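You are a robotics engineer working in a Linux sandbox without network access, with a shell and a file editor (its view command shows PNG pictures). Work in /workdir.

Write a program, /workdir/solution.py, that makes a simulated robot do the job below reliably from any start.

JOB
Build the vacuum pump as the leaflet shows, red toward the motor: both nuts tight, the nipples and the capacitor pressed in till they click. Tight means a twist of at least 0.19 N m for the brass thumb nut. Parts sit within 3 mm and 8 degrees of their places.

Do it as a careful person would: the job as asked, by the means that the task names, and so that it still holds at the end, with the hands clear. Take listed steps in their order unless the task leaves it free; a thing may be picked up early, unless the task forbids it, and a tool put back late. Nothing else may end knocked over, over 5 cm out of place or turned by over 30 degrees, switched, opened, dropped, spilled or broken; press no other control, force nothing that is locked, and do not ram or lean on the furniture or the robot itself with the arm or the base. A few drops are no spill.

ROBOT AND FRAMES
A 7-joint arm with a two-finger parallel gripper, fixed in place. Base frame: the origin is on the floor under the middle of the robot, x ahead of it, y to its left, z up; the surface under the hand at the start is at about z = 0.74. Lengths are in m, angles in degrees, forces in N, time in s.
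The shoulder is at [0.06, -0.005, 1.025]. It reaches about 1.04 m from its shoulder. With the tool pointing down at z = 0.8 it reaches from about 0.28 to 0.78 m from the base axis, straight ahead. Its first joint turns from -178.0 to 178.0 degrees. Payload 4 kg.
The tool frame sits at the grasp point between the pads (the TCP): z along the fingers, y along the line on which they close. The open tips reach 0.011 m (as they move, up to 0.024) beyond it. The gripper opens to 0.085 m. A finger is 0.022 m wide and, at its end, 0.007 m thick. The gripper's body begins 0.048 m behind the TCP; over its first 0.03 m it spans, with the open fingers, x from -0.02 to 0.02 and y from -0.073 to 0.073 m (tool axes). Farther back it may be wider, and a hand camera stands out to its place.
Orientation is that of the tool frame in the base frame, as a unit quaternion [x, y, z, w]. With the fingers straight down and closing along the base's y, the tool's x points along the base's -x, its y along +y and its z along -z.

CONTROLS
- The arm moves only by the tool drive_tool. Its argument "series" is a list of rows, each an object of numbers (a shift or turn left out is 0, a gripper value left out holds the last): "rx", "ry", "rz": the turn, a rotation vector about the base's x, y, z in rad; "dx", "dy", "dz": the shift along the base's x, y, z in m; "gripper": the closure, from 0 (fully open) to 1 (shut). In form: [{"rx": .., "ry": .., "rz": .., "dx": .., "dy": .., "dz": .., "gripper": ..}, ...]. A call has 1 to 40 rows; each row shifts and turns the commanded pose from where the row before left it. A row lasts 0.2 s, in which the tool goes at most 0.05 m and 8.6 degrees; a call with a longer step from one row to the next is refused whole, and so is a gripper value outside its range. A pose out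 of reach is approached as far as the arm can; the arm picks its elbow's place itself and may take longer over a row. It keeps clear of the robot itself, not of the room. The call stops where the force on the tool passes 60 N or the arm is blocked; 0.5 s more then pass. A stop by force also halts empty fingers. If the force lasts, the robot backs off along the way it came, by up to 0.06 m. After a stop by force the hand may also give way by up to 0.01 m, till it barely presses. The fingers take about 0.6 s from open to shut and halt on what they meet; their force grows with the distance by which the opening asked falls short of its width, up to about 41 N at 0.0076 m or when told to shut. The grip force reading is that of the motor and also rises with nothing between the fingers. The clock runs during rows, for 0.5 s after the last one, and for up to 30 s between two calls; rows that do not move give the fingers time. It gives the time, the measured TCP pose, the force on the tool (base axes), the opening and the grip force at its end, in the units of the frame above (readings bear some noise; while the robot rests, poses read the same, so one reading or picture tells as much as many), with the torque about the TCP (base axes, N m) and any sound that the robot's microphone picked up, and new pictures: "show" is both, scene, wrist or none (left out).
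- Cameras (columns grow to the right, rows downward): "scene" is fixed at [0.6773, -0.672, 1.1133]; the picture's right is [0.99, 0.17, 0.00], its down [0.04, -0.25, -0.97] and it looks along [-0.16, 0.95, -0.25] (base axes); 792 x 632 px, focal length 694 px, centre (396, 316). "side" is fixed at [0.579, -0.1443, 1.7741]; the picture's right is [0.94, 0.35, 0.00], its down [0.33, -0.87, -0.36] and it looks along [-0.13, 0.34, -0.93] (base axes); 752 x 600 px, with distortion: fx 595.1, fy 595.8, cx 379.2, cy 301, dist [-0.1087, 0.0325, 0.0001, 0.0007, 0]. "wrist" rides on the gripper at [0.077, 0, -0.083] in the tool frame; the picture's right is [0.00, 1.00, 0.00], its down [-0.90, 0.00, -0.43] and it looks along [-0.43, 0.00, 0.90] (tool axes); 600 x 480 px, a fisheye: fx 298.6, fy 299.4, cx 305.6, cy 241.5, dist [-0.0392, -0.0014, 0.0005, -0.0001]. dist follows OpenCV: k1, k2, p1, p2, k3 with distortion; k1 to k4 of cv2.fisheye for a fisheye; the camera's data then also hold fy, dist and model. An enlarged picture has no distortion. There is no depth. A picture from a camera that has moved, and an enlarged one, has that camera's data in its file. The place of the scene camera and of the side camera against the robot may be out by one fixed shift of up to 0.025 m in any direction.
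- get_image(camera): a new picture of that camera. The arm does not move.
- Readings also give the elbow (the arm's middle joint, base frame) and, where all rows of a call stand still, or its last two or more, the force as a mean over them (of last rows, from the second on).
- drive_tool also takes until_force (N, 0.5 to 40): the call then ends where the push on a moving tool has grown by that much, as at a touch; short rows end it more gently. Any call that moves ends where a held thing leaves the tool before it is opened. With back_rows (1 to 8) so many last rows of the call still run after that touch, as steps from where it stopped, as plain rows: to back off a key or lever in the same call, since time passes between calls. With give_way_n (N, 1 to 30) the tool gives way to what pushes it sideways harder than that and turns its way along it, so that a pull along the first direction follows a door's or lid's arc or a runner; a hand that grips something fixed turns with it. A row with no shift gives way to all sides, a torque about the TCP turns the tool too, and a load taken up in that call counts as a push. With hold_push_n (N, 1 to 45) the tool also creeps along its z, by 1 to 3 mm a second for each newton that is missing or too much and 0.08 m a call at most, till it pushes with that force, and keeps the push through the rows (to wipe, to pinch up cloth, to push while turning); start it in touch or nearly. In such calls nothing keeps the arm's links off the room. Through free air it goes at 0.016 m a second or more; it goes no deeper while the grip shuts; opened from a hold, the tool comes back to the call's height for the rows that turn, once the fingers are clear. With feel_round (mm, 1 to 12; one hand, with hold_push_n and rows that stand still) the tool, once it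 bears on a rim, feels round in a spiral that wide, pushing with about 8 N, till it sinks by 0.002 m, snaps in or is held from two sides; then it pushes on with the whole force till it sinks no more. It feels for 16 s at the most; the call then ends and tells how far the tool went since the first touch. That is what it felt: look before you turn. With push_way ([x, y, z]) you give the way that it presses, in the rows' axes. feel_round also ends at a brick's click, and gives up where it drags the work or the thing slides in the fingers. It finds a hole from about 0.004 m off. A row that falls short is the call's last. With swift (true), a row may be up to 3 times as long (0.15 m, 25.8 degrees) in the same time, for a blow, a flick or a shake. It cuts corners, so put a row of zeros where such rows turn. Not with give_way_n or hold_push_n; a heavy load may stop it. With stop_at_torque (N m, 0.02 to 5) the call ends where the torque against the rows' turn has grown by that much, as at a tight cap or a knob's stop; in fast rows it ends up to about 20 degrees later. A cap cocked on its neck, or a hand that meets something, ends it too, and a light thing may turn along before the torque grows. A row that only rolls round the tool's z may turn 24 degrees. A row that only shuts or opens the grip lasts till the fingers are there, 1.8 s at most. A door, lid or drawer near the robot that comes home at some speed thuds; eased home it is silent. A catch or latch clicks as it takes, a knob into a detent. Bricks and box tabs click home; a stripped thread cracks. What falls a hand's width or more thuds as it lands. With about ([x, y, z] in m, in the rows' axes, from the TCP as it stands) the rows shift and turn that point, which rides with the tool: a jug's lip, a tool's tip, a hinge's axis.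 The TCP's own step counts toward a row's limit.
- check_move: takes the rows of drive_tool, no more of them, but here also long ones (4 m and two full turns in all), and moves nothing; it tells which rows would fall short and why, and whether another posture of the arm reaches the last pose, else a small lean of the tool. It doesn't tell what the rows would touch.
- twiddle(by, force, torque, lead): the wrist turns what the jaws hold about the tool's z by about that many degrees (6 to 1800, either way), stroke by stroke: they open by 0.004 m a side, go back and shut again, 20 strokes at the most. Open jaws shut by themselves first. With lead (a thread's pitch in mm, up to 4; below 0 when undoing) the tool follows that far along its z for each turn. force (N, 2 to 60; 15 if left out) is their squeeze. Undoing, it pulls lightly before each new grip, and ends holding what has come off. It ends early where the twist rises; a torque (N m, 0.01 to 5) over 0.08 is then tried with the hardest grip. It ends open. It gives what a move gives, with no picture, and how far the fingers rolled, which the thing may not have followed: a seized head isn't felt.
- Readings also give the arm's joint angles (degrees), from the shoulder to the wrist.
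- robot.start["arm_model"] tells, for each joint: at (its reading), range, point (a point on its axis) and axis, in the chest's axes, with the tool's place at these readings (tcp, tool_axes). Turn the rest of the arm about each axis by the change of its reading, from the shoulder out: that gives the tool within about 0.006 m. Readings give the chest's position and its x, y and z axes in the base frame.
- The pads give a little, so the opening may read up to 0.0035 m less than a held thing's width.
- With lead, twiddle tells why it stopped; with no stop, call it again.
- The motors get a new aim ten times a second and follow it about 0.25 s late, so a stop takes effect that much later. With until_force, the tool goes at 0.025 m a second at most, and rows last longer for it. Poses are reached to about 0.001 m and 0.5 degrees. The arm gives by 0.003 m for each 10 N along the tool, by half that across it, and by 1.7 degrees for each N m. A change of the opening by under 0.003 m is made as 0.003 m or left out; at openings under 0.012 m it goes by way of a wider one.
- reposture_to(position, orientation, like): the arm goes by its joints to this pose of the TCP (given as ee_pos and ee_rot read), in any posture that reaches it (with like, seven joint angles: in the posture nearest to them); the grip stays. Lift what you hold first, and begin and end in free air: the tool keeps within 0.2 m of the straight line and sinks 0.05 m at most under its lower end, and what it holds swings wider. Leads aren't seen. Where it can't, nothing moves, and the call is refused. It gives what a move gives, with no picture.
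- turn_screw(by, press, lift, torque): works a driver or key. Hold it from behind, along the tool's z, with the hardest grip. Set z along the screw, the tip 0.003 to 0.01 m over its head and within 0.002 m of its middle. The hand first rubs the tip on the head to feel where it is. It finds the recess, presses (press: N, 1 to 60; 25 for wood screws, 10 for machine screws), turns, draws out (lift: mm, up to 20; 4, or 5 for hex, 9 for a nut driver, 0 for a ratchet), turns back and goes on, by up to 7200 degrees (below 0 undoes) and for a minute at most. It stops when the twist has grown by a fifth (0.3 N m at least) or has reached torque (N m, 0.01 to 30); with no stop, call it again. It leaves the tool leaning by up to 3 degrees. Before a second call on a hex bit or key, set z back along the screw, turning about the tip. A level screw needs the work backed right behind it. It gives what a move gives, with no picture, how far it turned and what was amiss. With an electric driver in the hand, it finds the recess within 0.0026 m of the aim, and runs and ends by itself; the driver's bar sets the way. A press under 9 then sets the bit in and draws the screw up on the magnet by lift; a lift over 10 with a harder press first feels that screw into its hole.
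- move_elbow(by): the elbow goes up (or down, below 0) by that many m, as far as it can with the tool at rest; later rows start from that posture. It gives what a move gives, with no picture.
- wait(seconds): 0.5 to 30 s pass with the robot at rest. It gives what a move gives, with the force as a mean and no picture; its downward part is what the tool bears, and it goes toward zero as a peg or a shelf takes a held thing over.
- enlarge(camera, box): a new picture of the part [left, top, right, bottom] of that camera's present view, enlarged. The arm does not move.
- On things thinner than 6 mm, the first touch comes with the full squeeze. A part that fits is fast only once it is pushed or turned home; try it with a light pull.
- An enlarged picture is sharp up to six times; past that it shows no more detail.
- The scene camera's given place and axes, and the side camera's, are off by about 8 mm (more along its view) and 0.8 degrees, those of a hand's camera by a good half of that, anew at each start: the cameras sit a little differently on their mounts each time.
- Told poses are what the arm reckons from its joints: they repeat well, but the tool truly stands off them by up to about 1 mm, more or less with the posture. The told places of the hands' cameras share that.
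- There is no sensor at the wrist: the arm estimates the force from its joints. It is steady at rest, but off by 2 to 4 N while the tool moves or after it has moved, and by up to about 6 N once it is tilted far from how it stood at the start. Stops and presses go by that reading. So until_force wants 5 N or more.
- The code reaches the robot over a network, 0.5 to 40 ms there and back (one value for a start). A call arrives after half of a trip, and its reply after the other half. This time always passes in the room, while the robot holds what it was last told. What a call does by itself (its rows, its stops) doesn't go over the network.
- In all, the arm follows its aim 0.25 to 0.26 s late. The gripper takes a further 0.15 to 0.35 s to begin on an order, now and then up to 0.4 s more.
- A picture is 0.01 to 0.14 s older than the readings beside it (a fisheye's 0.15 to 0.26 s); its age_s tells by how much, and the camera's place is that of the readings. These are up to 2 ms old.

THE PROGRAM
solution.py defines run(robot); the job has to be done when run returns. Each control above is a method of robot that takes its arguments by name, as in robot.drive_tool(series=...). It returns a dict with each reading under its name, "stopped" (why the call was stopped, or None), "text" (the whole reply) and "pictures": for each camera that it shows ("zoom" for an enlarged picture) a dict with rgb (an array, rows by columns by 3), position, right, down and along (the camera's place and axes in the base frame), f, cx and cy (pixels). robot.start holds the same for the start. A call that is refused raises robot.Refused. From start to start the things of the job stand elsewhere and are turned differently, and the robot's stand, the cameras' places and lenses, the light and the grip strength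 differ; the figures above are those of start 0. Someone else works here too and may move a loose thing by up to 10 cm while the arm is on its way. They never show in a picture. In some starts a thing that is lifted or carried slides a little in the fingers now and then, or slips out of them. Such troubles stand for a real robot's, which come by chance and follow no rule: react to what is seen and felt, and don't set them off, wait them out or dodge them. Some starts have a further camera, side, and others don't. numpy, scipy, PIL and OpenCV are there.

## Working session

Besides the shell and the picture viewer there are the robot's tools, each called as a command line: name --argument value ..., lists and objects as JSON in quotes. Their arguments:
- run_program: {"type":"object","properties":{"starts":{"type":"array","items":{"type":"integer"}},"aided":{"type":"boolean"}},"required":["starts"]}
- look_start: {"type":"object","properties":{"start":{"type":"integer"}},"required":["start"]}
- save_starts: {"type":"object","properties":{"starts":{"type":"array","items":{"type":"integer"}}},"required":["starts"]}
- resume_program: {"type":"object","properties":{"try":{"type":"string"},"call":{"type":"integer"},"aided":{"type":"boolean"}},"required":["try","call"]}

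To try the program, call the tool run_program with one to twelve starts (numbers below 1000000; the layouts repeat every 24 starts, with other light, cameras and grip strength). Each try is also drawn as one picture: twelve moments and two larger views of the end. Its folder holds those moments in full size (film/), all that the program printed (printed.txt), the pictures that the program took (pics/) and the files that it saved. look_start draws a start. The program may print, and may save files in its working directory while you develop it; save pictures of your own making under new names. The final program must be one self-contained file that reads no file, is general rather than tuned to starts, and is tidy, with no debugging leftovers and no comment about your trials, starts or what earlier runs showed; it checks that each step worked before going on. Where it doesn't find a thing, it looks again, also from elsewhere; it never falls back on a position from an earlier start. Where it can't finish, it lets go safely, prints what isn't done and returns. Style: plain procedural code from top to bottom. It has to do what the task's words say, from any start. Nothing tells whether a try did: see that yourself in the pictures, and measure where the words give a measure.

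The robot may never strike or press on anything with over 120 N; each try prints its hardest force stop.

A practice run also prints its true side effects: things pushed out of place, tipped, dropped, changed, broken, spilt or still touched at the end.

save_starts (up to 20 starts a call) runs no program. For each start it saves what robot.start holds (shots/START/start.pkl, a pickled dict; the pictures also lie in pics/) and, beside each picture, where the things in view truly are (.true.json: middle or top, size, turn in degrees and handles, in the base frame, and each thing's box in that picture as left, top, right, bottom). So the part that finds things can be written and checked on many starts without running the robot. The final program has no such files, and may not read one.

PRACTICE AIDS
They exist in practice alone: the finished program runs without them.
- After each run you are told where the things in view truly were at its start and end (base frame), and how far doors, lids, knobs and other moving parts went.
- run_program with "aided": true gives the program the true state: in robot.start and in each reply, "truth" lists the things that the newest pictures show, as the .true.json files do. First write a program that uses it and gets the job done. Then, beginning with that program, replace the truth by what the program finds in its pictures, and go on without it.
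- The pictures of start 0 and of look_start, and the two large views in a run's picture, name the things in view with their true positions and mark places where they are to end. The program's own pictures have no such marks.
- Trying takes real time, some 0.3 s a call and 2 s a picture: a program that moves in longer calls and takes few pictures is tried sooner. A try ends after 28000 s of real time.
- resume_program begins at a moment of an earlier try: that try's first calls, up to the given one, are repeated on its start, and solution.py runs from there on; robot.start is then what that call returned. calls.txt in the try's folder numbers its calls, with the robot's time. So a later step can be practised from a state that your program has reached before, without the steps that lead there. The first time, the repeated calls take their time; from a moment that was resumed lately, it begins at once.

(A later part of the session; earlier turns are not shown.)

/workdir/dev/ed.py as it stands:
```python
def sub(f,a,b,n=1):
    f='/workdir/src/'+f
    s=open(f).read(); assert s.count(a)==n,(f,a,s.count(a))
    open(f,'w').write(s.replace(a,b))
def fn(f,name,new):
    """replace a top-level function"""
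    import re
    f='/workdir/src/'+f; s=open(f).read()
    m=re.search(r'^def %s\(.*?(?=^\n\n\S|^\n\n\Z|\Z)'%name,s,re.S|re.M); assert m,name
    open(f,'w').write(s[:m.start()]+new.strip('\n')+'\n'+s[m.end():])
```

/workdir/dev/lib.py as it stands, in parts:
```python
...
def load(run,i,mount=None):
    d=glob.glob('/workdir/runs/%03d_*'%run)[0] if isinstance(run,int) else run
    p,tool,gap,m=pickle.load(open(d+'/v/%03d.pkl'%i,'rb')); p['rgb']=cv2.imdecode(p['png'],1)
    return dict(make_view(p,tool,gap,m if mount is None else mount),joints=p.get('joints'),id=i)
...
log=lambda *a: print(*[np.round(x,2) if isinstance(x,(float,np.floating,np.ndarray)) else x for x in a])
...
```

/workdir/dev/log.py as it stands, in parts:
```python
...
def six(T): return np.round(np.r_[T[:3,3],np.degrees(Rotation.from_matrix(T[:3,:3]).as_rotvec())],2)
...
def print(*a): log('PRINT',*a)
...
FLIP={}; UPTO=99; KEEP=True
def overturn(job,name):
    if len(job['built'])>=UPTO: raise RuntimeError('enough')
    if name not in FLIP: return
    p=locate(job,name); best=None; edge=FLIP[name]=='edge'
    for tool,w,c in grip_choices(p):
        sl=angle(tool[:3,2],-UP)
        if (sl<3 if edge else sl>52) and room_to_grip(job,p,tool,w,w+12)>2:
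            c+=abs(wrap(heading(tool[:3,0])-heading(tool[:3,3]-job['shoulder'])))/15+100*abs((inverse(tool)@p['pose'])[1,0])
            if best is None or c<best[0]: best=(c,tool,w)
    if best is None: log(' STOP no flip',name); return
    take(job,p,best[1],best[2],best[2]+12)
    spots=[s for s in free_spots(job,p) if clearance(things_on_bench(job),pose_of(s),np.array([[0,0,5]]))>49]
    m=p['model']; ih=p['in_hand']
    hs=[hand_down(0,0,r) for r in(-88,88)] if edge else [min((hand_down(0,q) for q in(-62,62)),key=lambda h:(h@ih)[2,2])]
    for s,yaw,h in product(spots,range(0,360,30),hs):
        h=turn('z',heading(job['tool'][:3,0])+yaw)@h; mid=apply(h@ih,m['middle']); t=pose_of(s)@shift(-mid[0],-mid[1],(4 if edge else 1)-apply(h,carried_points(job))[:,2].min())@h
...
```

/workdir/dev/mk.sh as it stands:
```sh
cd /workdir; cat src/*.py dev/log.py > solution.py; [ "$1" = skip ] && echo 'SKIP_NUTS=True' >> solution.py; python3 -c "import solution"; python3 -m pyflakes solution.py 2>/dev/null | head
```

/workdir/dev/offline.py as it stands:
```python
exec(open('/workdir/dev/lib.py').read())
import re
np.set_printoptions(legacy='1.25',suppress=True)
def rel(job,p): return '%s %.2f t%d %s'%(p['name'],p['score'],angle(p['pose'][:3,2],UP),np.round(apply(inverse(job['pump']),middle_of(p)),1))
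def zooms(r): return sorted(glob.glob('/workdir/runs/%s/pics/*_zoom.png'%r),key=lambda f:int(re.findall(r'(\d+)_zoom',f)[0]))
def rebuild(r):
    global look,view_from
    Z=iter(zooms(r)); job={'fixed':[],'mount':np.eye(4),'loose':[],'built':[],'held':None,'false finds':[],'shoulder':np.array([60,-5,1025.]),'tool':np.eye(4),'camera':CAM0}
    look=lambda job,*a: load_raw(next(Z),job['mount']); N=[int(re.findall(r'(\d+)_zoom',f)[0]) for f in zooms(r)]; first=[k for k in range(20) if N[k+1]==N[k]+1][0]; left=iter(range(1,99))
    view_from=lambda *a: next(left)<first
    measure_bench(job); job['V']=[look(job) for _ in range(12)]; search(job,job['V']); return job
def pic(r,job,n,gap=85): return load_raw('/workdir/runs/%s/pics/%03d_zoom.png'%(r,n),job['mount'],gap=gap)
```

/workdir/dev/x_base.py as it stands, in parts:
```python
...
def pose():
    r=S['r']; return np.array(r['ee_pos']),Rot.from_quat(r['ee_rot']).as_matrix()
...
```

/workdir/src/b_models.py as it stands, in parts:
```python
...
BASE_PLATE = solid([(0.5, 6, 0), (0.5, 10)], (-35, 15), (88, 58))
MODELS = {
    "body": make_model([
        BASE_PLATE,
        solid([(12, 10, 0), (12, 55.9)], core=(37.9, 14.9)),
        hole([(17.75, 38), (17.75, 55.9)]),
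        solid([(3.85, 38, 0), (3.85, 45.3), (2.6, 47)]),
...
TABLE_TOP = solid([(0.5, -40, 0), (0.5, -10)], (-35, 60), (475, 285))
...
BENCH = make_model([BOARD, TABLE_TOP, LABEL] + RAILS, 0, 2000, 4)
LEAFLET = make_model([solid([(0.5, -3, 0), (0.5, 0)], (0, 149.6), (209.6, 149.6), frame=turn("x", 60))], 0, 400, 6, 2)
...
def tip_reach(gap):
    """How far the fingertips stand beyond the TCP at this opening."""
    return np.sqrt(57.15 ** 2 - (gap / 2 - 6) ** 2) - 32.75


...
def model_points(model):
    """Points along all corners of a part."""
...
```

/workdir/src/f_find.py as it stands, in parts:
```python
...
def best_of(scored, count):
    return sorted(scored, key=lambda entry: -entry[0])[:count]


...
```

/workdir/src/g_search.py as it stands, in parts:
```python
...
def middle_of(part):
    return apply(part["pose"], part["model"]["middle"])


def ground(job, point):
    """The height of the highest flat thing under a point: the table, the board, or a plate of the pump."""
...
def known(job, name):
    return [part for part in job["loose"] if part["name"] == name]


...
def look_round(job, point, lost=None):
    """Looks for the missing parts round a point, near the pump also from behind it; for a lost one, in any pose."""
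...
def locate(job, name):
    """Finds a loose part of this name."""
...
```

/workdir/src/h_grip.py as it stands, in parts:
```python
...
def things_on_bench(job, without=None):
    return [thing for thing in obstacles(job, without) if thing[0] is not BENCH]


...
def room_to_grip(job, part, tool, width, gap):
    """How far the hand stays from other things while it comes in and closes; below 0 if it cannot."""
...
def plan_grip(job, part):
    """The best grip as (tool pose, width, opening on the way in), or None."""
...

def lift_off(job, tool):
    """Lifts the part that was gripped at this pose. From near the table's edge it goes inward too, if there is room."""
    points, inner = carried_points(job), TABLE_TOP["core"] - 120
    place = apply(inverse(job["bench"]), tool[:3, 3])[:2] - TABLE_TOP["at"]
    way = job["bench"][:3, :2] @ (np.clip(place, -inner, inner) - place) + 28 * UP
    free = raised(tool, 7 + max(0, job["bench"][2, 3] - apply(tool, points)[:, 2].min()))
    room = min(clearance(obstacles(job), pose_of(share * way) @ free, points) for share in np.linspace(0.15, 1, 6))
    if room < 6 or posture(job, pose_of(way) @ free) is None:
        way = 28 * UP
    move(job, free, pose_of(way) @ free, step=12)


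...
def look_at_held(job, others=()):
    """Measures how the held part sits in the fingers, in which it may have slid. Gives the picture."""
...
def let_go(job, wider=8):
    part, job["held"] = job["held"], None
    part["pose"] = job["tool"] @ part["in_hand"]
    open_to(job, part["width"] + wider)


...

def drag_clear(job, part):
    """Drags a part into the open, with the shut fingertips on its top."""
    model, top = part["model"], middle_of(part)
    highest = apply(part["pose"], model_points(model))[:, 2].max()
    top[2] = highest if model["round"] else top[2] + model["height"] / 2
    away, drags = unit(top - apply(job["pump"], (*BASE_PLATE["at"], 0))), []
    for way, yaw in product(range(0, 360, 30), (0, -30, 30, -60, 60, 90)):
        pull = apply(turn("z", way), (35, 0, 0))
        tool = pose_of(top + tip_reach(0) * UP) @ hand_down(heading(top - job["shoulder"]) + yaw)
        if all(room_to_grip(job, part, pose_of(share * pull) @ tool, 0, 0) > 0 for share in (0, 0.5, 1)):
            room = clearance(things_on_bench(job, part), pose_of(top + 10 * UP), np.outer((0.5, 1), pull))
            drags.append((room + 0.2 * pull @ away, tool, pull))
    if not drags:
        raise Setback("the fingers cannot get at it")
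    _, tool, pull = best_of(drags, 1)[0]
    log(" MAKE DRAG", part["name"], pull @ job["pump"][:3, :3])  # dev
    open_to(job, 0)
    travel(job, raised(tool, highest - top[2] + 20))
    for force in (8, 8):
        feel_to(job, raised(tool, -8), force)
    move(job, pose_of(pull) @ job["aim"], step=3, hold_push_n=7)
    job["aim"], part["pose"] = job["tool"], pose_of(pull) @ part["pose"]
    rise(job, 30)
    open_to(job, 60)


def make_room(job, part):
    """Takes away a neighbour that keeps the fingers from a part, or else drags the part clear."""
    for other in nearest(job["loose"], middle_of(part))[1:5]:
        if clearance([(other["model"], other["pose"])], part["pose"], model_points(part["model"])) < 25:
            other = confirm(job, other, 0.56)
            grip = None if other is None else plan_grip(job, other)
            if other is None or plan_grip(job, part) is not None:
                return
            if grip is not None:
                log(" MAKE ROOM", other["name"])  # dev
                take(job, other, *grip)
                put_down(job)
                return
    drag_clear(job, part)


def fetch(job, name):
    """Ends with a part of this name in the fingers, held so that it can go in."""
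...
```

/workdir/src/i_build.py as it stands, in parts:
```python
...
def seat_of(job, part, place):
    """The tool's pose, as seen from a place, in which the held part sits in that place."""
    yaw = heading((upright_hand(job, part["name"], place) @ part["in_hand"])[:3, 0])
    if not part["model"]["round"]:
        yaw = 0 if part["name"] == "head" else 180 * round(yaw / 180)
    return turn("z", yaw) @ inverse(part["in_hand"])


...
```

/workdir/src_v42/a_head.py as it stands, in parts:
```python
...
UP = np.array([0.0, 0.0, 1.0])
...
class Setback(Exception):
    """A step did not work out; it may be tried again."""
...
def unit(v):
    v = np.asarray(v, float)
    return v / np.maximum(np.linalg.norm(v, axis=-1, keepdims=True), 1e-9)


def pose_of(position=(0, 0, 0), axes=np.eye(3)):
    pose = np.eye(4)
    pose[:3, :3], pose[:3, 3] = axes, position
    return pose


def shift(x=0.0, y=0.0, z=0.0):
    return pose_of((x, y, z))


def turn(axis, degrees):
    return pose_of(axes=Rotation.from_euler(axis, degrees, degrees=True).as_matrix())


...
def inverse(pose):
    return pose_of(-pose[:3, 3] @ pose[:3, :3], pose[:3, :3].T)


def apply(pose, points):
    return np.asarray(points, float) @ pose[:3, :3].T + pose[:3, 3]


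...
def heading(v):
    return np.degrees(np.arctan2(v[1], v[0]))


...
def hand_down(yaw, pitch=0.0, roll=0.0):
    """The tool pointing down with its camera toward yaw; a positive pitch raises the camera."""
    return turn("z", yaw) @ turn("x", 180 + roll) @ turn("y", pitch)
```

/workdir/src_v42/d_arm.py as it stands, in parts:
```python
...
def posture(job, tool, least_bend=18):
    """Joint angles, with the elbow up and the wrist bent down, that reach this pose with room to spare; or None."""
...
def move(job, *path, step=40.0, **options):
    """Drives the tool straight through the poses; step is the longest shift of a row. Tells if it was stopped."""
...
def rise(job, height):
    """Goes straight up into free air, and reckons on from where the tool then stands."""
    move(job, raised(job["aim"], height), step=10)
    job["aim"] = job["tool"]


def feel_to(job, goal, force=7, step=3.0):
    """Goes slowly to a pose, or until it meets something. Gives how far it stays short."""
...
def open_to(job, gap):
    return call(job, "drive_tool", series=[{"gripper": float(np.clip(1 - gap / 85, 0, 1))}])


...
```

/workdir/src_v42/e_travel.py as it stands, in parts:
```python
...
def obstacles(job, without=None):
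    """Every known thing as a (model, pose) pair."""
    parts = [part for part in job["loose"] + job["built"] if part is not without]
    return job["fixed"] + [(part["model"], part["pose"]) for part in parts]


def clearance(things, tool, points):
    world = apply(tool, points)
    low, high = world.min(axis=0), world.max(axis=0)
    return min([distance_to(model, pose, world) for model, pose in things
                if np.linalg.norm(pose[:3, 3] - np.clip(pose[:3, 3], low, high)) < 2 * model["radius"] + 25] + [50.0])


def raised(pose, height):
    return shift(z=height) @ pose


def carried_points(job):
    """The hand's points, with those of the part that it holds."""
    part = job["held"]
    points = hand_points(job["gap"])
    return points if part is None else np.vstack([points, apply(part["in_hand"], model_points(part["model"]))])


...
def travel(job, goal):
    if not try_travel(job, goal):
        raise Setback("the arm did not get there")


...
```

```bash
cd /workdir && cat > /tmp/w/e1.py <<'EOF'
exec(open('/workdir/dev/ed.py').read())
fn('h_grip.py','drag_clear','''
def shoves(job, part):
    """Ways to shift a part with the shut fingertips, as (merit, tool pose, way, whether they stand behind it)."""
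    model, middle, things = part["model"], middle_of(part), obstacles(job, part)
    points = apply(part["pose"], model_points(model))
    top = np.r_[middle[:2], points[:, 2].max() if model["round"] else middle[2] + model["height"] / 2]
    away, found = unit(middle - apply(job["pump"], (*BASE_PLATE["at"], 0))), []
    for course in heading(job["pump"][:3, 0]) + np.arange(0, 360, 30):
        frame = pose_of(middle) @ turn("z", course)
        way, local = 60 * frame[:3, 0], apply(inverse(frame), points)
        rooms = [clearance(things, pose_of(share * way), points) for share in np.linspace(0, 1, 7)]
        if min(rooms) < min(rooms[0], 0) - 2.5:
            continue
        rear = apply(frame, (local[np.abs(local[:, 1]) < 11, 0].min() - 18, 0, 0))
        rear[2] = max(ground(job, rear + share * way) for share in (-0.2, 0, 0.5, 1, 1.2)) + 1.2
        merit = clearance(things_on_bench(job, part), pose_of(top + 10 * UP), np.outer((0.5, 1), way)) + way @ away / 8
        for behind, yaw in product((True, False), (0, -30, 30, -60, 60, 90)):
            tool = pose_of((rear if behind else top) + tip_reach(0) * UP)
            tool = tool @ hand_down(heading(middle - job["shoulder"]) + yaw)
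            if (not behind or rear[2] < top[2]) and all(
                    room_to_grip(job, part, pose_of(share * way) @ tool, 0, 0) > 0 for share in (0, 0.3, 0.6, 1)):
                found.append((merit + 60 * behind, tool, way, behind))
    return found


def shove_clear(job, part):
    """Pushes a part into the open. Where the fingertips cannot get behind it, they drag it by its top."""
    choices = shoves(job, part)
    if not choices:
        raise Setback("the fingers cannot get at it")
    _, tool, way, behind = best_of(choices, 1)[0]
    log(" MAKE SHOVE", part["name"], behind, way @ job["pump"][:3, :3])  # dev
    open_to(job, 0)
    travel(job, raised(tool, 35))
    if behind:
        feel_to(job, tool, 8, 5)
        feel_to(job, pose_of(way) @ job["aim"], 10, 5)
    else:
        for _ in range(2):
            feel_to(job, raised(tool, -8), 8)
        move(job, pose_of(way) @ job["aim"], step=3, hold_push_n=7)
    job["aim"], part["pose"] = job["tool"], pose_of((0.85 if behind else 0.3) * way) @ part["pose"]
    move(job, pose_of(40 * UP - way / 10) @ job["aim"], step=10)
    open_to(job, 60)
''')
sub('h_grip.py','    drag_clear(job, part)','    shove_clear(job, part)')
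sub('h_grip.py','or else drags the part clear','or else shoves the part clear')
EOF
python3 /tmp/w/e1.py; cat dev/lib.py | head -30; ls runs/042_start296/*.pkl runs/025_start59/*.pkl runs/042_start303/*.pkl runs/041_start308/*.pkl runs/024_start30/*.pkl runs/025_start4/*.pkl | grep setback | tr '\n' ' '; for r in 024_start30 041_start308 042_start303 025_start4; do grep -B2 -A4 "MAKE DRAG" runs/$r/log.txt | cut -c1-150 | head -12; done
```

```text
import glob,json,os,sys,time,pickle
from PIL import Image
for _f in sorted(glob.glob('/workdir/src/*.py')): exec(compile(open(_f).read(),_f,'exec'))
sys.path.insert(0,'/workdir/dev')
from sheet import sheet
CAM0=pose_of((76.4,0.9,-83),np.c_[[0,1,0],[-.9026,0,-.4305],[-.4305,0,.9026]])
def load_raw(png,mount=np.eye(4),tool=None,gap=85):
    j=json.load(open(png[:-4]+'.json')); j['rgb']=np.array(Image.open(png).convert('RGB'))
    if tool is None: tool=pose_of(1000*np.array(j['position']),np.c_[j['right'],j['down'],j['along']])@inverse(CAM0)
    return make_view(j,tool,gap,mount)
def overlay(view,items,scale=1,others=(),gain=1.0):
    im=np.clip(view['rgb']*gain,0,255).astype(np.uint8)
    if scale!=1: im=cv2.resize(im,None,fx=scale,fy=scale,interpolation=cv2.INTER_CUBIC)
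    im=np.ascontiguousarray(im)
    for model,pose in items:
        p,t,n=edges_in_view(view,model,pose,others)
        for u in (project(view,apply(pose,p))+.5)*scale-.5:
            cv2.circle(im,(int(u[0]*16),int(u[1]*16)),14,(0,255,0),-1,cv2.LINE_AA,4)
    return im
def six(T): return np.round(np.r_[T[:3,3],np.degrees(Rotation.from_matrix(T[:3,:3]).as_rotvec())],2)
np.set_printoptions(suppress=True,linewidth=160)
def ring_report(pairs,model,reach=.8,xy=False):
    acc={}
    for view,pose in pairs:
        p,t,n=edges_in_view(view,model,pose)
        px,nr=edge_pixels(view,pose,p,t); span=max(3,reach/mm_per_pixel(view,pose[:3,3]))
        pl,w=find_steps(view,px,nr,span); R=pixel_rates(view,apply(pose,p),nr,pose)[:,:3]
        for k in np.unique(n):
            m=n==k; sh=model['shapes'][k//100]; F=np.eye(4) if sh['frame'] is None else sh['frame']
            l=apply(inverse(F),p[m]); d=l[:,:2]-sh['at']; o=unit(np.c_[d-np.clip(d,-sh['core'],sh['core']),np.zeros(m.sum())])
runs/024_start30/setback8_0.pkl runs/024_start30/setback9_0.pkl runs/024_start30/setback9_1.pkl runs/024_start30/setback9_2.pkl runs/024_start30/setback9_3.pkl runs/024_start30/setback9_4.pkl runs/025_start4/setback4_0.pkl runs/025_start4/setback5_0.pkl runs/025_start4/setback5_1.pkl runs/025_start4/setback6_0.pkl runs/025_start4/setback6_1.pkl runs/025_start4/setback6_2.pkl runs/025_start4/setback6_3.pkl runs/025_start4/setback6_4.pkl runs/025_start4/setback6_5.pkl runs/025_start4/setback6_6.pkl runs/025_start4/setback6_7.pkl runs/025_start59/setback1_0.pkl runs/025_start59/setback1_1.pkl runs/025_start59/setback2_0.pkl runs/025_start59/setback3_0.pkl runs/025_start59/setback6_0.pkl runs/025_start59/setback6_1.pkl runs/025_start59/setback6_2.pkl runs/025_start59/setback6_3.pkl runs/025_start59/setback6_4.pkl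 runs/025_start59/setback6_5.pkl runs/025_start59/setback6_6.pkl runs/041_start308/setback0_0.pkl runs/041_start308/setback0_1.pkl runs/041_start308/setback0_2.pkl runs/041_start308/setback0_3.pkl runs/041_start308/setback0_4.pkl runs/041_start308/setback0_5.pkl runs/041_start308/setback2_0.pkl runs/041_start308/setback3_0.pkl runs/041_start308/setback4_0.pkl runs/041_start308/setback4_1.pkl runs/041_start308/setback4_10.pkl runs/041_start308/setback4_11.pkl runs/041_start308/setback4_2.pkl runs/041_start308/setback4_3.pkl runs/041_start308/setback4_4.pkl runs/041_start308/setback4_5.pkl runs/041_start308/setback4_6.pkl runs/041_start308/setback4_7.pkl runs/041_start308/setback4_8.pkl runs/041_start308/setback4_9.pkl runs/042_start296/setback0_0.pkl runs/042_start296/setback11_0.pkl runs/042_start296/setback12_0.pkl runs/042_start296/setback14_0.pkl runs/042_start296/setback3_0.pkl runs/042_start296/setback3_1.pkl runs/042_start296/setback3_2.pkl runs/042_start296/setback3_3.pkl runs/042_start296/setback5_0.pkl runs/042_start296/setback6_0.pkl runs/042_start296/setback6_1.pkl runs/042_start296/setback6_2.pkl runs/042_start296/setback6_3.pkl runs/042_start296/setback6_4.pkl runs/042_start296/setback8_0.pkl runs/042_start303/setback0_0.pkl runs/042_start303/setback13_0.pkl runs/042_start303/setback14_0.pkl runs/042_start303/setback1_0.pkl runs/042_start303/setback2_0.pkl runs/042_start303/setback5_0.pkl runs/042_start303/setback8_0.pkl runs/042_start303/setback9_0.pkl [518 c84 v96] STEP 9 collar
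[526 c95 v98]    close collar 0.71 85
[526 c100 v98]  MAKE DRAG collar [ -9.11 -33.79   0.  ]
[560 c111 v100]    close collar 0.48 91
[581 c112 v102]    closer collar 0.41 88
[601 c127 v106]  ROUND ['collar']
[640 c155 v118]  SURVEY [] [0.87, 0.64, 0.89, 0.87, 0.59, 0.54]
[316 c203 v54]    close piston 0.62 17
[333 c203 v56]    closer piston 0.86 17
[333 c208 v56]  MAKE DRAG piston [ 24.78 -24.72   0.  ]
[358 c222 v58]    close piston 0.61 4
[380 c222 v60]    closer piston 0.6 4
[397 c262 v64]  ROUND ['piston']
[453 c305 v76]  SURVEY [] [0.87, 0.99, 0.93, 0.95, 0.97, 0.84, 0.62, 0.65, 0.97, 0.84, 0.94, 0.99, 0.93, 0.9, 0.59]
[666 c355 v120]  ROUND []
[702 c356 v122]    close collar 0.91 179
[702 c369 v122]  MAKE DRAG collar [ 0.08 35.    0.  ]
[734 c371 v124]    close collar 0.98 1
[734 c372 v124]  take collar [-12.  60.  14.] tilt 1 slant 1 (17, 29)
[741 c372 v125]    hover 0.88 [-0.58 -0.34  0.03]
[744 c372 v125]    at grip [ 0.06  0.05 -0.2  -0.08 -0.07 -0.09] [-0.9  1.1 -1.3]
[866 c292 v153]  ROUND []
[874 c292 v155]    close gasket 0.96 16
[874 c296 v155]  MAKE DRAG gasket [ 9.03 33.81  0.  ]
[897 c298 v157]    close gasket 0.97 17
[897 c301 v157]  MAKE DRAG gasket [ 9.03 33.81  0.  ]
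[920 c303 v159]    close gasket 0.96 16
[920 c306 v159]  MAKE DRAG gasket [ 9.03 33.81  0.  ]
[944 c308 v161]    close gasket 0.96 16
[944 c311 v161]  MAKE DRAG gasket [ 9.03 33.81  0.  ]
[967 c313 v163]    close gasket 0.96 20
[967 c317 v163]  take gasket [-68.  64.  24.] tilt 20 slant 39 (54, 60)
[980 c317 v164]    hover 0.95 [-0.14 -0.5   0.03]
```

```bash
cd /workdir && python3 - <<'EOF'
s=open('dev/log.py').read()
s=s.replace("""    p=locate(job,name); best=None; edge""","""    if not isinstance(FLIP[name],str):
        x,y,z,yaw,roll=FLIP[name]; p=fetch(job,name); s=seat_of(job,p,(0,0,60))
        t=job['pump']@shift(x,y,z)@turn('z',yaw)@turn('x',roll)@s
        travel(job,raised(t,25)); look_at_held(job); t=job['pump']@shift(x,y,z)@turn('z',yaw)@turn('x',roll)@seat_of(job,p,(0,0,60))
        feel_to(job,t,8); let_go(job,8); rise(job,60); log(' STOP PLACED',name); open_to(job,60); look_round(job,t[:3,3],name); return
    p=locate(job,name); best=None; edge""")
open('dev/log.py','w').write(s)
EOF
cat > /tmp/w/t14.py <<'EOF'
exec(open('/workdir/dev/offline.py').read())
log=lambda *a:print(*a); note=lambda *a:None
for f,name in [('042_start296/setback3_1','valve plate'),('042_start296/setback6_1','gasket'),('042_start296/setback6_3','gasket')]:
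    job=pickle.load(open('/workdir/runs/%s.pkl'%f,'rb')); job.setdefault('bench',job['pump'])
    job['fixed']=[(MODELS['body'],job['fixed'][0][1]),(BENCH,job['fixed'][1][1]),(LEAFLET,job['fixed'][2][1])]
    p=known(job,name)[0]; print(f,rel(job,p),six(inverse(job['pump'])@p['pose']))
    t=time.time(); S=shoves(job,p); print(len(S),round(time.time()-t,1))
    seen=set()
    for m,tool,way,b in best_of(S,100):
        k=(b,round(heading(way@job['pump'][:3,:3])))
        if k not in seen: seen.add(k); q=dict(p,pose=pose_of(.85*way)@p['pose']); j=dict(job,loose=[o for o in job['loose'] if o is not p]); print('  ',round(m),k,np.round(apply(inverse(job['pump']),tool[:3,3])),plan_grip(j,q) is not None)
EOF
python3 /tmp/w/t14.py
```

```text
042_start296/setback3_1 valve plate 0.99 t0 [  6.  139.4   4.9] [   5.96  139.36   -0.1     0.     -0.   -178.66]
71 4.6
   109 (True, 0) [-62. 139.  25.] True
   104 (True, -180) [ 74. 139.  25.] True
   86 (True, 30) [-55. 104.  25.] False
   82 (True, 150) [ 67. 104.  25.] False
   70 (True, 90) [ 6. 94. 25.] False
   69 (True, 60) [-22.  92.  25.] False
   67 (True, 120) [33. 93. 25.] False
   49 (False, 0) [  6. 139.  34.] True
   44 (False, -180) [  6. 139.  34.] True
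   36 (False, -30) [  6. 139.  34.] True
   32 (False, -150) [  6. 139.  34.] True
   26 (False, 30) [  6. 139.  34.] False
   22 (False, 150) [  6. 139.  34.] False
   12 (False, -60) [  6. 139.  34.] False
   10 (False, -120) [  6. 139.  34.] False
042_start296/setback6_1 gasket 0.95 t10 [   4.5 -104.3    6.7] [   4.54 -104.08    5.75   -0.19   16.66 -179.22]
91 6.1
   117 (True, -60) [-23. -57.  25.] False
   116 (True, -30) [-56. -69.  25.] False
   115 (True, -120) [ 32. -57.  25.] False
   112 (True, 0) [ -63. -104.   25.] False
   112 (True, -150) [ 65. -69.  25.] False
   108 (True, -180) [  72. -104.   25.] False
   90 (True, 30) [ -56. -139.   25.] False
   86 (True, 150) [  65. -139.   25.] False
   67 (True, 60) [ -23. -152.   25.] False
   64 (True, 120) [  32. -152.   25.] False
   57 (False, -60) [   5. -104.   32.] False
   57 (False, -90) [   5. -104.   32.] True
   56 (False, -30) [   5. -104.   32.] False
   55 (False, -120) [   5. -104.   32.] False
   52 (False, 0) [   5. -104.   32.] False
   52 (False, -150) [   5. -104.   32.] False
   48 (False, -180) [   5. -104.   32.] False
   30 (False, 30) [   5. -104.   32.] False
   26 (False, 150) [   5. -104.   32.] False
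042_start296/setback6_3 gasket 0.97 t0 [  23.2 -110.7    1.1] [  23.16 -110.69    0.13    0.      0.    179.37]
112 6.3
   117 (True, -90) [ 23. -66.  25.] True
   116 (True, -30) [-38. -76.  25.] True
   114 (True, -120) [ 51. -63.  25.] True
   113 (True, 0) [ -45. -111.   25.] True
   111 (True, -150) [ 84. -76.  25.] True
   107 (True, -180) [  91. -111.   25.] True
   103 (True, 30) [ -38. -146.   25.] True
   91 (True, 150) [  84. -146.   25.] False
   71 (True, 60) [  -4. -158.   25.] True
   68 (True, 120) [  51. -158.   25.] False
   61 (True, 90) [  23. -156.   25.] False
   57 (False, -60) [  23. -111.   26.] True
   57 (False, -90) [  23. -111.   26.] True
   56 (False, -30) [  23. -111.   26.] True
   54 (False, -120) [  23. -111.   26.] True
   53 (False, 0) [  23. -111.   26.] True
   51 (False, -150) [  23. -111.   26.] True
   47 (False, -180) [  23. -111.   26.] True
   43 (False, 30) [  23. -111.   26.] True
```

```bash
cd /workdir && cat > /tmp/w/e2.py <<'EOF'
exec(open('/workdir/dev/ed.py').read())
fn('h_grip.py','lift_off','''
def inward(job, point):
    """The shortest way from a point to where the table's edge is far off."""
    place, inner = apply(inverse(job["bench"]), point)[:2] - TABLE_TOP["at"], TABLE_TOP["core"] - 120
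    return job["bench"][:3, :2] @ (np.clip(place, -inner, inner) - place)


def lift_off(job, tool):
    """Lifts the part that was gripped at this pose. From near the table's edge it goes inward too, if there is room."""
    points, way = carried_points(job), inward(job, tool[:3, 3]) + 28 * UP
    free = raised(tool, 7 + max(0, job["bench"][2, 3] - apply(tool, points)[:, 2].min()))
    room = min(clearance(obstacles(job), pose_of(share * way) @ free, points) for share in np.linspace(0.15, 1, 6))
    if room < 6 or posture(job, pose_of(way) @ free) is None:
        way = 28 * UP
    move(job, free, pose_of(way) @ free, step=12)
''')
sub('h_grip.py','''        merit = clearance(things_on_bench(job, part), pose_of(top + 10 * UP), np.outer((0.5, 1), way)) + way @ away / 8
''','''        merit = (clearance(things_on_bench(job, part), pose_of(top + 10 * UP), np.outer((0.5, 1), way))
                 + way @ away / 8 - np.linalg.norm(inward(job, middle + way)) / 4)
''')
EOF
python3 /tmp/w/e2.py; for r in 044_start299 044_start307 043_start305 040_start309 040_start306 039_start297; do python3 -c "
import json,glob; print('$r', json.load(open(sorted(glob.glob('runs/$r/pics/*wrist.json'))[0]))['f'])"; done
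cat >> dev/log.py <<'EOF'

FLIPS={}; _sj=start_job
def start_job(robot):
    if FLIPS: FLIP.update(FLIPS[min(FLIPS,key=lambda f:abs(f-robot.start['pictures']['wrist']['f']))])
    return _sj(robot)
EOF
```

```text
044_start299 298.6
044_start307 298.6
043_start305 298.6
040_start309 298.6
040_start306 298.6
039_start297 298.6
```

```bash
cd /workdir && for r in 044_start299 044_start307 043_start305 040_start309 040_start306 039_start297; do python3 -c "
import json,glob; j=json.load(open(sorted(glob.glob('runs/$r/pics/*wrist.json'))[0])); print('$r', j['position'])"; done
```

```text
044_start299 [0.2048, 0.3648, 1.1772]
044_start307 [0.3729, 0.0055, 1.168]
043_start305 [0.3715, -0.1023, 1.1446]
040_start309 [0.387, -0.0656, 1.1721]
040_start306 [0.4253, -0.0933, 1.1326]
039_start297 [0.294, 0.2095, 1.1939]
```

```bash
cd /workdir && sed -i 's/if (sl<3 if edge else sl>52) and room_to_grip/if w!=44 and (sl<3 if edge else sl>44) and room_to_grip/; s/c+=abs(wrap(heading(tool\[:3,0\])/c+=-3*sl+abs(wrap(heading(tool[:3,0])/' dev/log.py && sh dev/mk.sh skip && cat >> solution.py <<'EOF'
UPTO=8; LIMIT=1100; KEEP=False
FLIPS={0.3648:{'chamber plate':'edge','gasket':(4,-64,100,0,0)},
0.0055:{'valve plate':(-12,104,14,0,0),'head':'edge'},
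-0.1023:{'valve plate':(-3.65,16.5,108,25,0),'gasket':(3.65,16.5,110,-25,0)},
-0.0656:{'chamber plate':(-0.6,6.8,119,10,0),'head':(-3.65,-16.5,108,-25,0)},
-0.0933:{'diaphragm':'back','valve plate':'edge'},
0.2095:{'valve plate':'back','head':'back'}}
EOF
```

```text
(no output)
```

run_program --starts '[299,307,305,309,306,297]' --aided true

```text
start 299: the program ran to its end; ended at 668 s after 461 calls; force stops 0; side effects: none; picture: runs/045_start299/film.png
truly, at the start (base frame, m): piston middle [0.327, 0.38, 0.759], turned 36.0 degrees; diaphragm middle [0.172, 0.305, 0.757], turned -53.0 degrees; chamber plate middle [0.088, 0.457, 0.756], turned -164.0 degrees; valve plate middle [0.324, 0.612, 0.755], turned 35.0 degrees; red valve middle [0.371, 0.241, 0.757], turned -127.0 degrees; blue valve middle [0.264, 0.307, 0.757], turned 52.0 degrees; pump gasket middle [0.349, 0.479, 0.759], turned -45.0 degrees; pump head middle [0.746, 0.1, 0.76], turned 29.0 degrees; steel collar middle [0.385, 0.131, 0.754], turned 95.0 degrees; steel collar middle [0.673, 0.025, 0.754], turned 126.0 degrees; brass thumb nut middle [0.337, 0.198, 0.757], turned 162.0 degrees; brass thumb nut middle [0.596, 0.146, 0.757], turned 44.0 degrees; red hose nipple middle [0.523, 0.013, 0.758], turned 132.0 degrees; blue hose nipple middle [0.494, 0.031, 0.758], turned 19.0 degrees; motor capacitor middle [0.568, 0.004, 0.762], turned 31.0 degrees; pump body middle [0.445, 0.313, 0.809], turned -45.0 degrees
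truly, at the end (base frame, m): piston middle [0.459, 0.278, 0.797], turned -69.0 degrees; diaphragm middle [0.459, 0.278, 0.813], turned 135.0 degrees; chamber plate middle [0.459, 0.278, 0.815], turned 135.0 degrees; valve plate middle [0.459, 0.278, 0.826], turned -45.0 degrees; red valve middle [0.45, 0.286, 0.832], turned 156.0 degrees; blue valve middle [0.468, 0.269, 0.832], turned 123.0 degrees; pump gasket middle [0.459, 0.278, 0.832], turned 135.0 degrees; pump head middle [0.459, 0.277, 0.844], turned -45.0 degrees; steel collar middle [0.385, 0.131, 0.754], turned 95.0 degrees; steel collar middle [0.673, 0.025, 0.754], turned 126.0 degrees; brass thumb nut middle [0.337, 0.198, 0.757], turned 162.0 degrees; brass thumb nut middle [0.596, 0.146, 0.757], turned 44.0 degrees; red hose nipple middle [0.524, 0.014, 0.758], turned 46.0 degrees; blue hose nipple middle [0.494, 0.032, 0.758], turned 106.0 degrees; motor capacitor middle [0.568, 0.005, 0.763], turned 67.0 degrees; pump body middle [0.445, 0.313, 0.809], turned -45.0 degrees

start 307: the program ran to its end; ended at 647 s after 468 calls; force stops 0; side effects: none; picture: runs/045_start307/film.png
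truly, at the start (base frame, m): piston middle [0.367, 0.306, 0.759], turned -45.0 degrees; diaphragm middle [0.344, 0.588, 0.757], turned -144.0 degrees; chamber plate middle [0.233, 0.301, 0.756], turned 67.0 degrees; valve plate middle [0.467, 0.098, 0.755], turned -10.0 degrees; red valve middle [0.36, 0.245, 0.757], turned 165.0 degrees; blue valve middle [0.402, 0.238, 0.757], turned 154.0 degrees; pump gasket middle [0.42, 0.409, 0.759], turned -45.0 degrees; pump head middle [0.607, 0.018, 0.76], turned 45.0 degrees; steel collar middle [0.356, 0.124, 0.754], turned -29.0 degrees; steel collar middle [0.568, -0.066, 0.754], turned -78.0 degrees; brass thumb nut middle [0.673, 0.25, 0.757], turned -113.0 degrees; brass thumb nut middle [0.687, -0.049, 0.757], turned -177.0 degrees; red hose nipple middle [0.602, -0.108, 0.758], turned 98.0 degrees; blue hose nipple middle [0.748, 0.092, 0.758], turned 57.0 degrees; motor capacitor middle [0.674, 0.097, 0.762], turned -152.0 degrees; pump body middle [0.515, 0.243, 0.809], turned -45.0 degrees
truly, at the end (base frame, m): piston middle [0.53, 0.207, 0.797], turned -141.0 degrees; diaphragm middle [0.53, 0.207, 0.813], turned 135.0 degrees; chamber plate middle [0.53, 0.207, 0.815], turned -45.0 degrees; valve plate middle [0.529, 0.208, 0.826], turned -45.0 degrees; red valve middle [0.521, 0.216, 0.832], turned 75.0 degrees; blue valve middle [0.538, 0.198, 0.832], turned 79.0 degrees; pump gasket middle [0.529, 0.207, 0.832], turned 135.0 degrees; pump head middle [0.53, 0.207, 0.844], turned -45.0 degrees; steel collar middle [0.356, 0.124, 0.754], turned -29.0 degrees; steel collar middle [0.568, -0.066, 0.754], turned -78.0 degrees; brass thumb nut middle [0.673, 0.25, 0.757], turned -113.0 degrees;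 brass thumb nut middle [0.687, -0.049, 0.757], turned -176.0 degrees; red hose nipple middle [0.604, -0.108, 0.758], turned 8.0 degrees; blue hose nipple middle [0.747, 0.093, 0.758], turned 146.0 degrees; motor capacitor middle [0.674, 0.096, 0.763], turned -77.0 degrees; pump body middle [0.516, 0.243, 0.809], turned -45.0 degrees

start 305: the program ran to its end; ended at 1101 s after 652 calls; force stops 0; side effects: pump base is still touched; picture: runs/045_start305/film.png
truly, at the start (base frame, m): piston middle [0.397, 0.227, 0.759], turned 82.0 degrees; diaphragm middle [0.315, 0.356, 0.757], turned 163.0 degrees; chamber plate middle [0.378, 0.579, 0.754], turned -61.0 degrees; valve plate middle [0.208, 0.475, 0.755], turned -122.0 degrees; red valve middle [0.432, 0.172, 0.757], turned -13.0 degrees; blue valve middle [0.279, 0.261, 0.757], turned 141.0 degrees; pump gasket middle [0.385, 0.444, 0.759], turned -45.0 degrees; pump head middle [0.664, 0.172, 0.76], turned -45.0 degrees; steel collar middle [0.554, 0.33, 0.754], turned 156.0 degrees; steel collar middle [0.689, -0.024, 0.754], turned -105.0 degrees; brass thumb nut middle [0.523, 0.148, 0.757], turned -83.0 degrees; brass thumb nut middle [0.7, 0.038, 0.757], turned 61.0 degrees; red hose nipple middle [0.647, 0.051, 0.758], turned 8.0 degrees; blue hose nipple middle [0.542, -0.008, 0.758], turned 102.0 degrees; motor capacitor middle [0.617, 0.076, 0.762], turned 52.0 degrees
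truly, at the end (base frame, m): piston middle [0.494, 0.243, 0.797], turned 21.0 degrees; diaphragm middle [0.494, 0.242, 0.813], turned 135.0 degrees; chamber plate middle [0.494, 0.242, 0.815], turned 135.0 degrees; valve plate middle [0.494, 0.242, 0.826], turned 135.0 degrees; red valve middle [0.486, 0.25, 0.832], turned -102.0 degrees; blue valve middle [0.503, 0.233, 0.832], turned 52.0 degrees; pump gasket middle [0.462, 0.167, 0.751], turned 139.0 degrees; pump head middle [0.664, 0.172, 0.76], turned -45.0 degrees; steel collar middle [0.554, 0.33, 0.754], turned 156.0 degrees; steel collar middle [0.689, -0.024, 0.754], turned -105.0 degrees; brass thumb nut middle [0.572, 0.179, 0.757], turned -70.0 degrees; brass thumb nut middle [0.7, 0.038, 0.757], turned 61.0 degrees; red hose nipple middle [0.648, 0.051, 0.758], turned 22.0 degrees; blue hose nipple middle [0.541, -0.007, 0.758], turned 92.0 degrees; motor capacitor middle [0.618, 0.077, 0.762], turned 51.0 degrees; vacuum pump board middle [0.455, 0.253, 0.749], turned -45.0 degrees

start 309: the program ran to its end; ended at 848 s after 547 calls; force stops 0; side effects: none; picture: runs/045_start309/film.png
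truly, at the start (base frame, m): piston middle [0.332, 0.412, 0.759], turned -45.0 degrees; diaphragm middle [0.324, 0.502, 0.764], turned -136.0 degrees; chamber plate middle [0.162, 0.524, 0.756], turned -111.0 degrees; valve plate middle [0.242, 0.378, 0.755], turned 98.0 degrees; red valve middle [0.354, 0.38, 0.757], turned -56.0 degrees; blue valve middle [0.321, 0.314, 0.757], turned 77.0 degrees; pump gasket middle [0.385, 0.515, 0.759], turned -46.0 degrees; pump head middle [0.561, 0.1, 0.76], turned -107.0 degrees; steel collar middle [0.573, -0.02, 0.754], turned 138.0 degrees; steel collar middle [0.73, 0.157, 0.754], turned 139.0 degrees; brass thumb nut middle [0.531, 0.449, 0.757], turned 69.0 degrees; brass thumb nut middle [0.664, 0.161, 0.757], turned -77.0 degrees; red hose nipple middle [0.61, 0.027, 0.758], turned 110.0 degrees; blue hose nipple middle [0.759, 0.22, 0.758], turned 109.0 degrees; motor capacitor middle [0.625, -0.025, 0.762], turned 21.0 degrees
truly, at the end (base frame, m): piston middle [0.49, 0.312, 0.797], turned -151.0 degrees; diaphragm middle [0.49, 0.312, 0.813], turned 133.0 degrees; chamber plate middle [0.49, 0.313, 0.815], turned 133.0 degrees; valve plate middle [0.49, 0.311, 0.826], turned -47.0 degrees; red valve middle [0.482, 0.32, 0.832], turned 93.0 degrees; blue valve middle [0.499, 0.302, 0.832], turned -15.0 degrees; pump gasket middle [0.49, 0.312, 0.832], turned -46.0 degrees; pump head middle [0.49, 0.312, 0.844], turned -47.0 degrees; steel collar middle [0.573, -0.02, 0.754], turned 138.0 degrees; steel collar middle [0.73, 0.157, 0.754], turned 139.0 degrees; brass thumb nut middle [0.531, 0.449, 0.757], turned 69.0 degrees; brass thumb nut middle [0.664, 0.161, 0.757], turned -77.0 degrees; red hose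 nipple middle [0.61, 0.028, 0.758], turned 88.0 degrees; blue hose nipple middle [0.758, 0.221, 0.758], turned 134.0 degrees; motor capacitor middle [0.626, -0.025, 0.763], turned 19.0 degrees; pump body middle [0.477, 0.348, 0.809], turned -47.0 degrees

start 306: the program ran to its end; ended at 703 s after 434 calls; force stops 0; side effects: none; picture: runs/045_start306/film.png
truly, at the start (base frame, m): piston middle [0.394, 0.22, 0.759], turned -153.0 degrees; diaphragm middle [0.443, 0.528, 0.763], turned 132.0 degrees; chamber plate middle [0.192, 0.47, 0.756], turned 46.0 degrees; valve plate middle [0.273, 0.245, 0.75], turned 129.0 degrees; red valve middle [0.418, 0.268, 0.757], turned 69.0 degrees; blue valve middle [0.32, 0.349, 0.757], turned 57.0 degrees; pump gasket middle [0.42, 0.479, 0.759], turned -45.0 degrees; pump head middle [0.612, -0.038, 0.76], turned 179.0 degrees; steel collar middle [0.56, 0.181, 0.754], turned -98.0 degrees; steel collar middle [0.677, 0.145, 0.754], turned -47.0 degrees; brass thumb nut middle [0.59, 0.109, 0.757], turned -29.0 degrees; brass thumb nut middle [0.717, 0.218, 0.757], turned -70.0 degrees; red hose nipple middle [0.793, 0.184, 0.758], turned -21.0 degrees; blue hose nipple middle [0.785, 0.113, 0.758], turned 144.0 degrees; motor capacitor middle [0.737, 0.024, 0.763], turned 78.0 degrees
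truly, at the end (base frame, m): piston middle [0.53, 0.278, 0.797], turned 133.0 degrees; diaphragm middle [0.53, 0.278, 0.813], turned -45.0 degrees; chamber plate middle [0.53, 0.278, 0.815], turned 135.0 degrees; valve plate middle [0.53, 0.278, 0.826], turned -45.0 degrees; red valve middle [0.522, 0.286, 0.832], turned -6.0 degrees; blue valve middle [0.539, 0.269, 0.832], turned -49.0 degrees; pump gasket middle [0.53, 0.278, 0.832], turned 135.0 degrees; pump head middle [0.529, 0.278, 0.844], turned -45.0 degrees; steel collar middle [0.56, 0.181, 0.754], turned -98.0 degrees; steel collar middle [0.677, 0.145, 0.754], turned -47.0 degrees; brass thumb nut middle [0.59, 0.109, 0.757], turned -29.0 degrees; brass thumb nut middle [0.717, 0.218, 0.757], turned -70.0 degrees; red hose nipple middle [0.793, 0.184, 0.758], turned -21.0 degrees; blue hose nipple middle [0.785, 0.113, 0.758], turned 144.0 degrees; motor capacitor middle [0.737, 0.024, 0.763], turned 78.0 degrees; pump body middle [0.516, 0.313, 0.809], turned -45.0 degrees

start 297: the program ran to its end; ended at 599 s after 415 calls; force stops 0; side effects: none; picture: runs/045_start297/film.png
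truly, at the start (base frame, m): piston middle [0.438, 0.377, 0.759], turned -45.0 degrees; diaphragm middle [0.428, 0.527, 0.766], turned 173.0 degrees; chamber plate middle [0.452, 0.19, 0.756], turned -120.0 degrees; valve plate middle [0.267, 0.395, 0.755], turned 39.0 degrees; red valve middle [0.495, 0.279, 0.757], turned -34.0 degrees; blue valve middle [0.439, 0.295, 0.757], turned 28.0 degrees; pump gasket middle [0.491, 0.479, 0.759], turned -45.0 degrees; pump head middle [0.718, -0.062, 0.76], turned -151.0 degrees; steel collar middle [0.609, 0.158, 0.754], turned -156.0 degrees; steel collar middle [0.606, 0.026, 0.754], turned -29.0 degrees; brass thumb nut middle [0.36, 0.295, 0.757], turned -10.0 degrees; brass thumb nut middle [0.703, 0.038, 0.757], turned -33.0 degrees; red hose nipple middle [0.807, 0.004, 0.758], turned 98.0 degrees; blue hose nipple middle [0.781, 0.111, 0.758], turned 85.0 degrees; motor capacitor middle [0.851, 0.076, 0.762], turned 16.0 degrees; pump body middle [0.586, 0.313, 0.809], turned -45.0 degrees
truly, at the end (base frame, m): piston middle [0.601, 0.278, 0.797], turned -136.0 degrees; diaphragm middle [0.601, 0.278, 0.813], turned 134.0 degrees; chamber plate middle [0.601, 0.278, 0.815], turned -45.0 degrees; valve plate middle [0.6, 0.278, 0.826], turned -45.0 degrees; red valve middle [0.591, 0.287, 0.832], turned -128.0 degrees; blue valve middle [0.609, 0.269, 0.832], turned -55.0 degrees; pump gasket middle [0.533, 0.27, 0.759], turned 128.0 degrees; pump head middle [0.718, -0.062, 0.76], turned -151.0 degrees; steel collar middle [0.609, 0.158, 0.754], turned -156.0 degrees; steel collar middle [0.606, 0.026, 0.754], turned -29.0 degrees; brass thumb nut middle [0.36, 0.295, 0.757], turned -10.0 degrees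; brass thumb nut middle [0.703, 0.038, 0.757], turned -33.0 degrees; red hose nipple middle [0.807, 0.006, 0.758], turned 74.0 degrees; blue hose nipple middle [0.782, 0.112, 0.758], turned 47.0 degrees; motor capacitor middle [0.852, 0.076, 0.763], turned 12.0 degrees; pump body middle [0.586, 0.313, 0.809], turned -45.0 degrees
```

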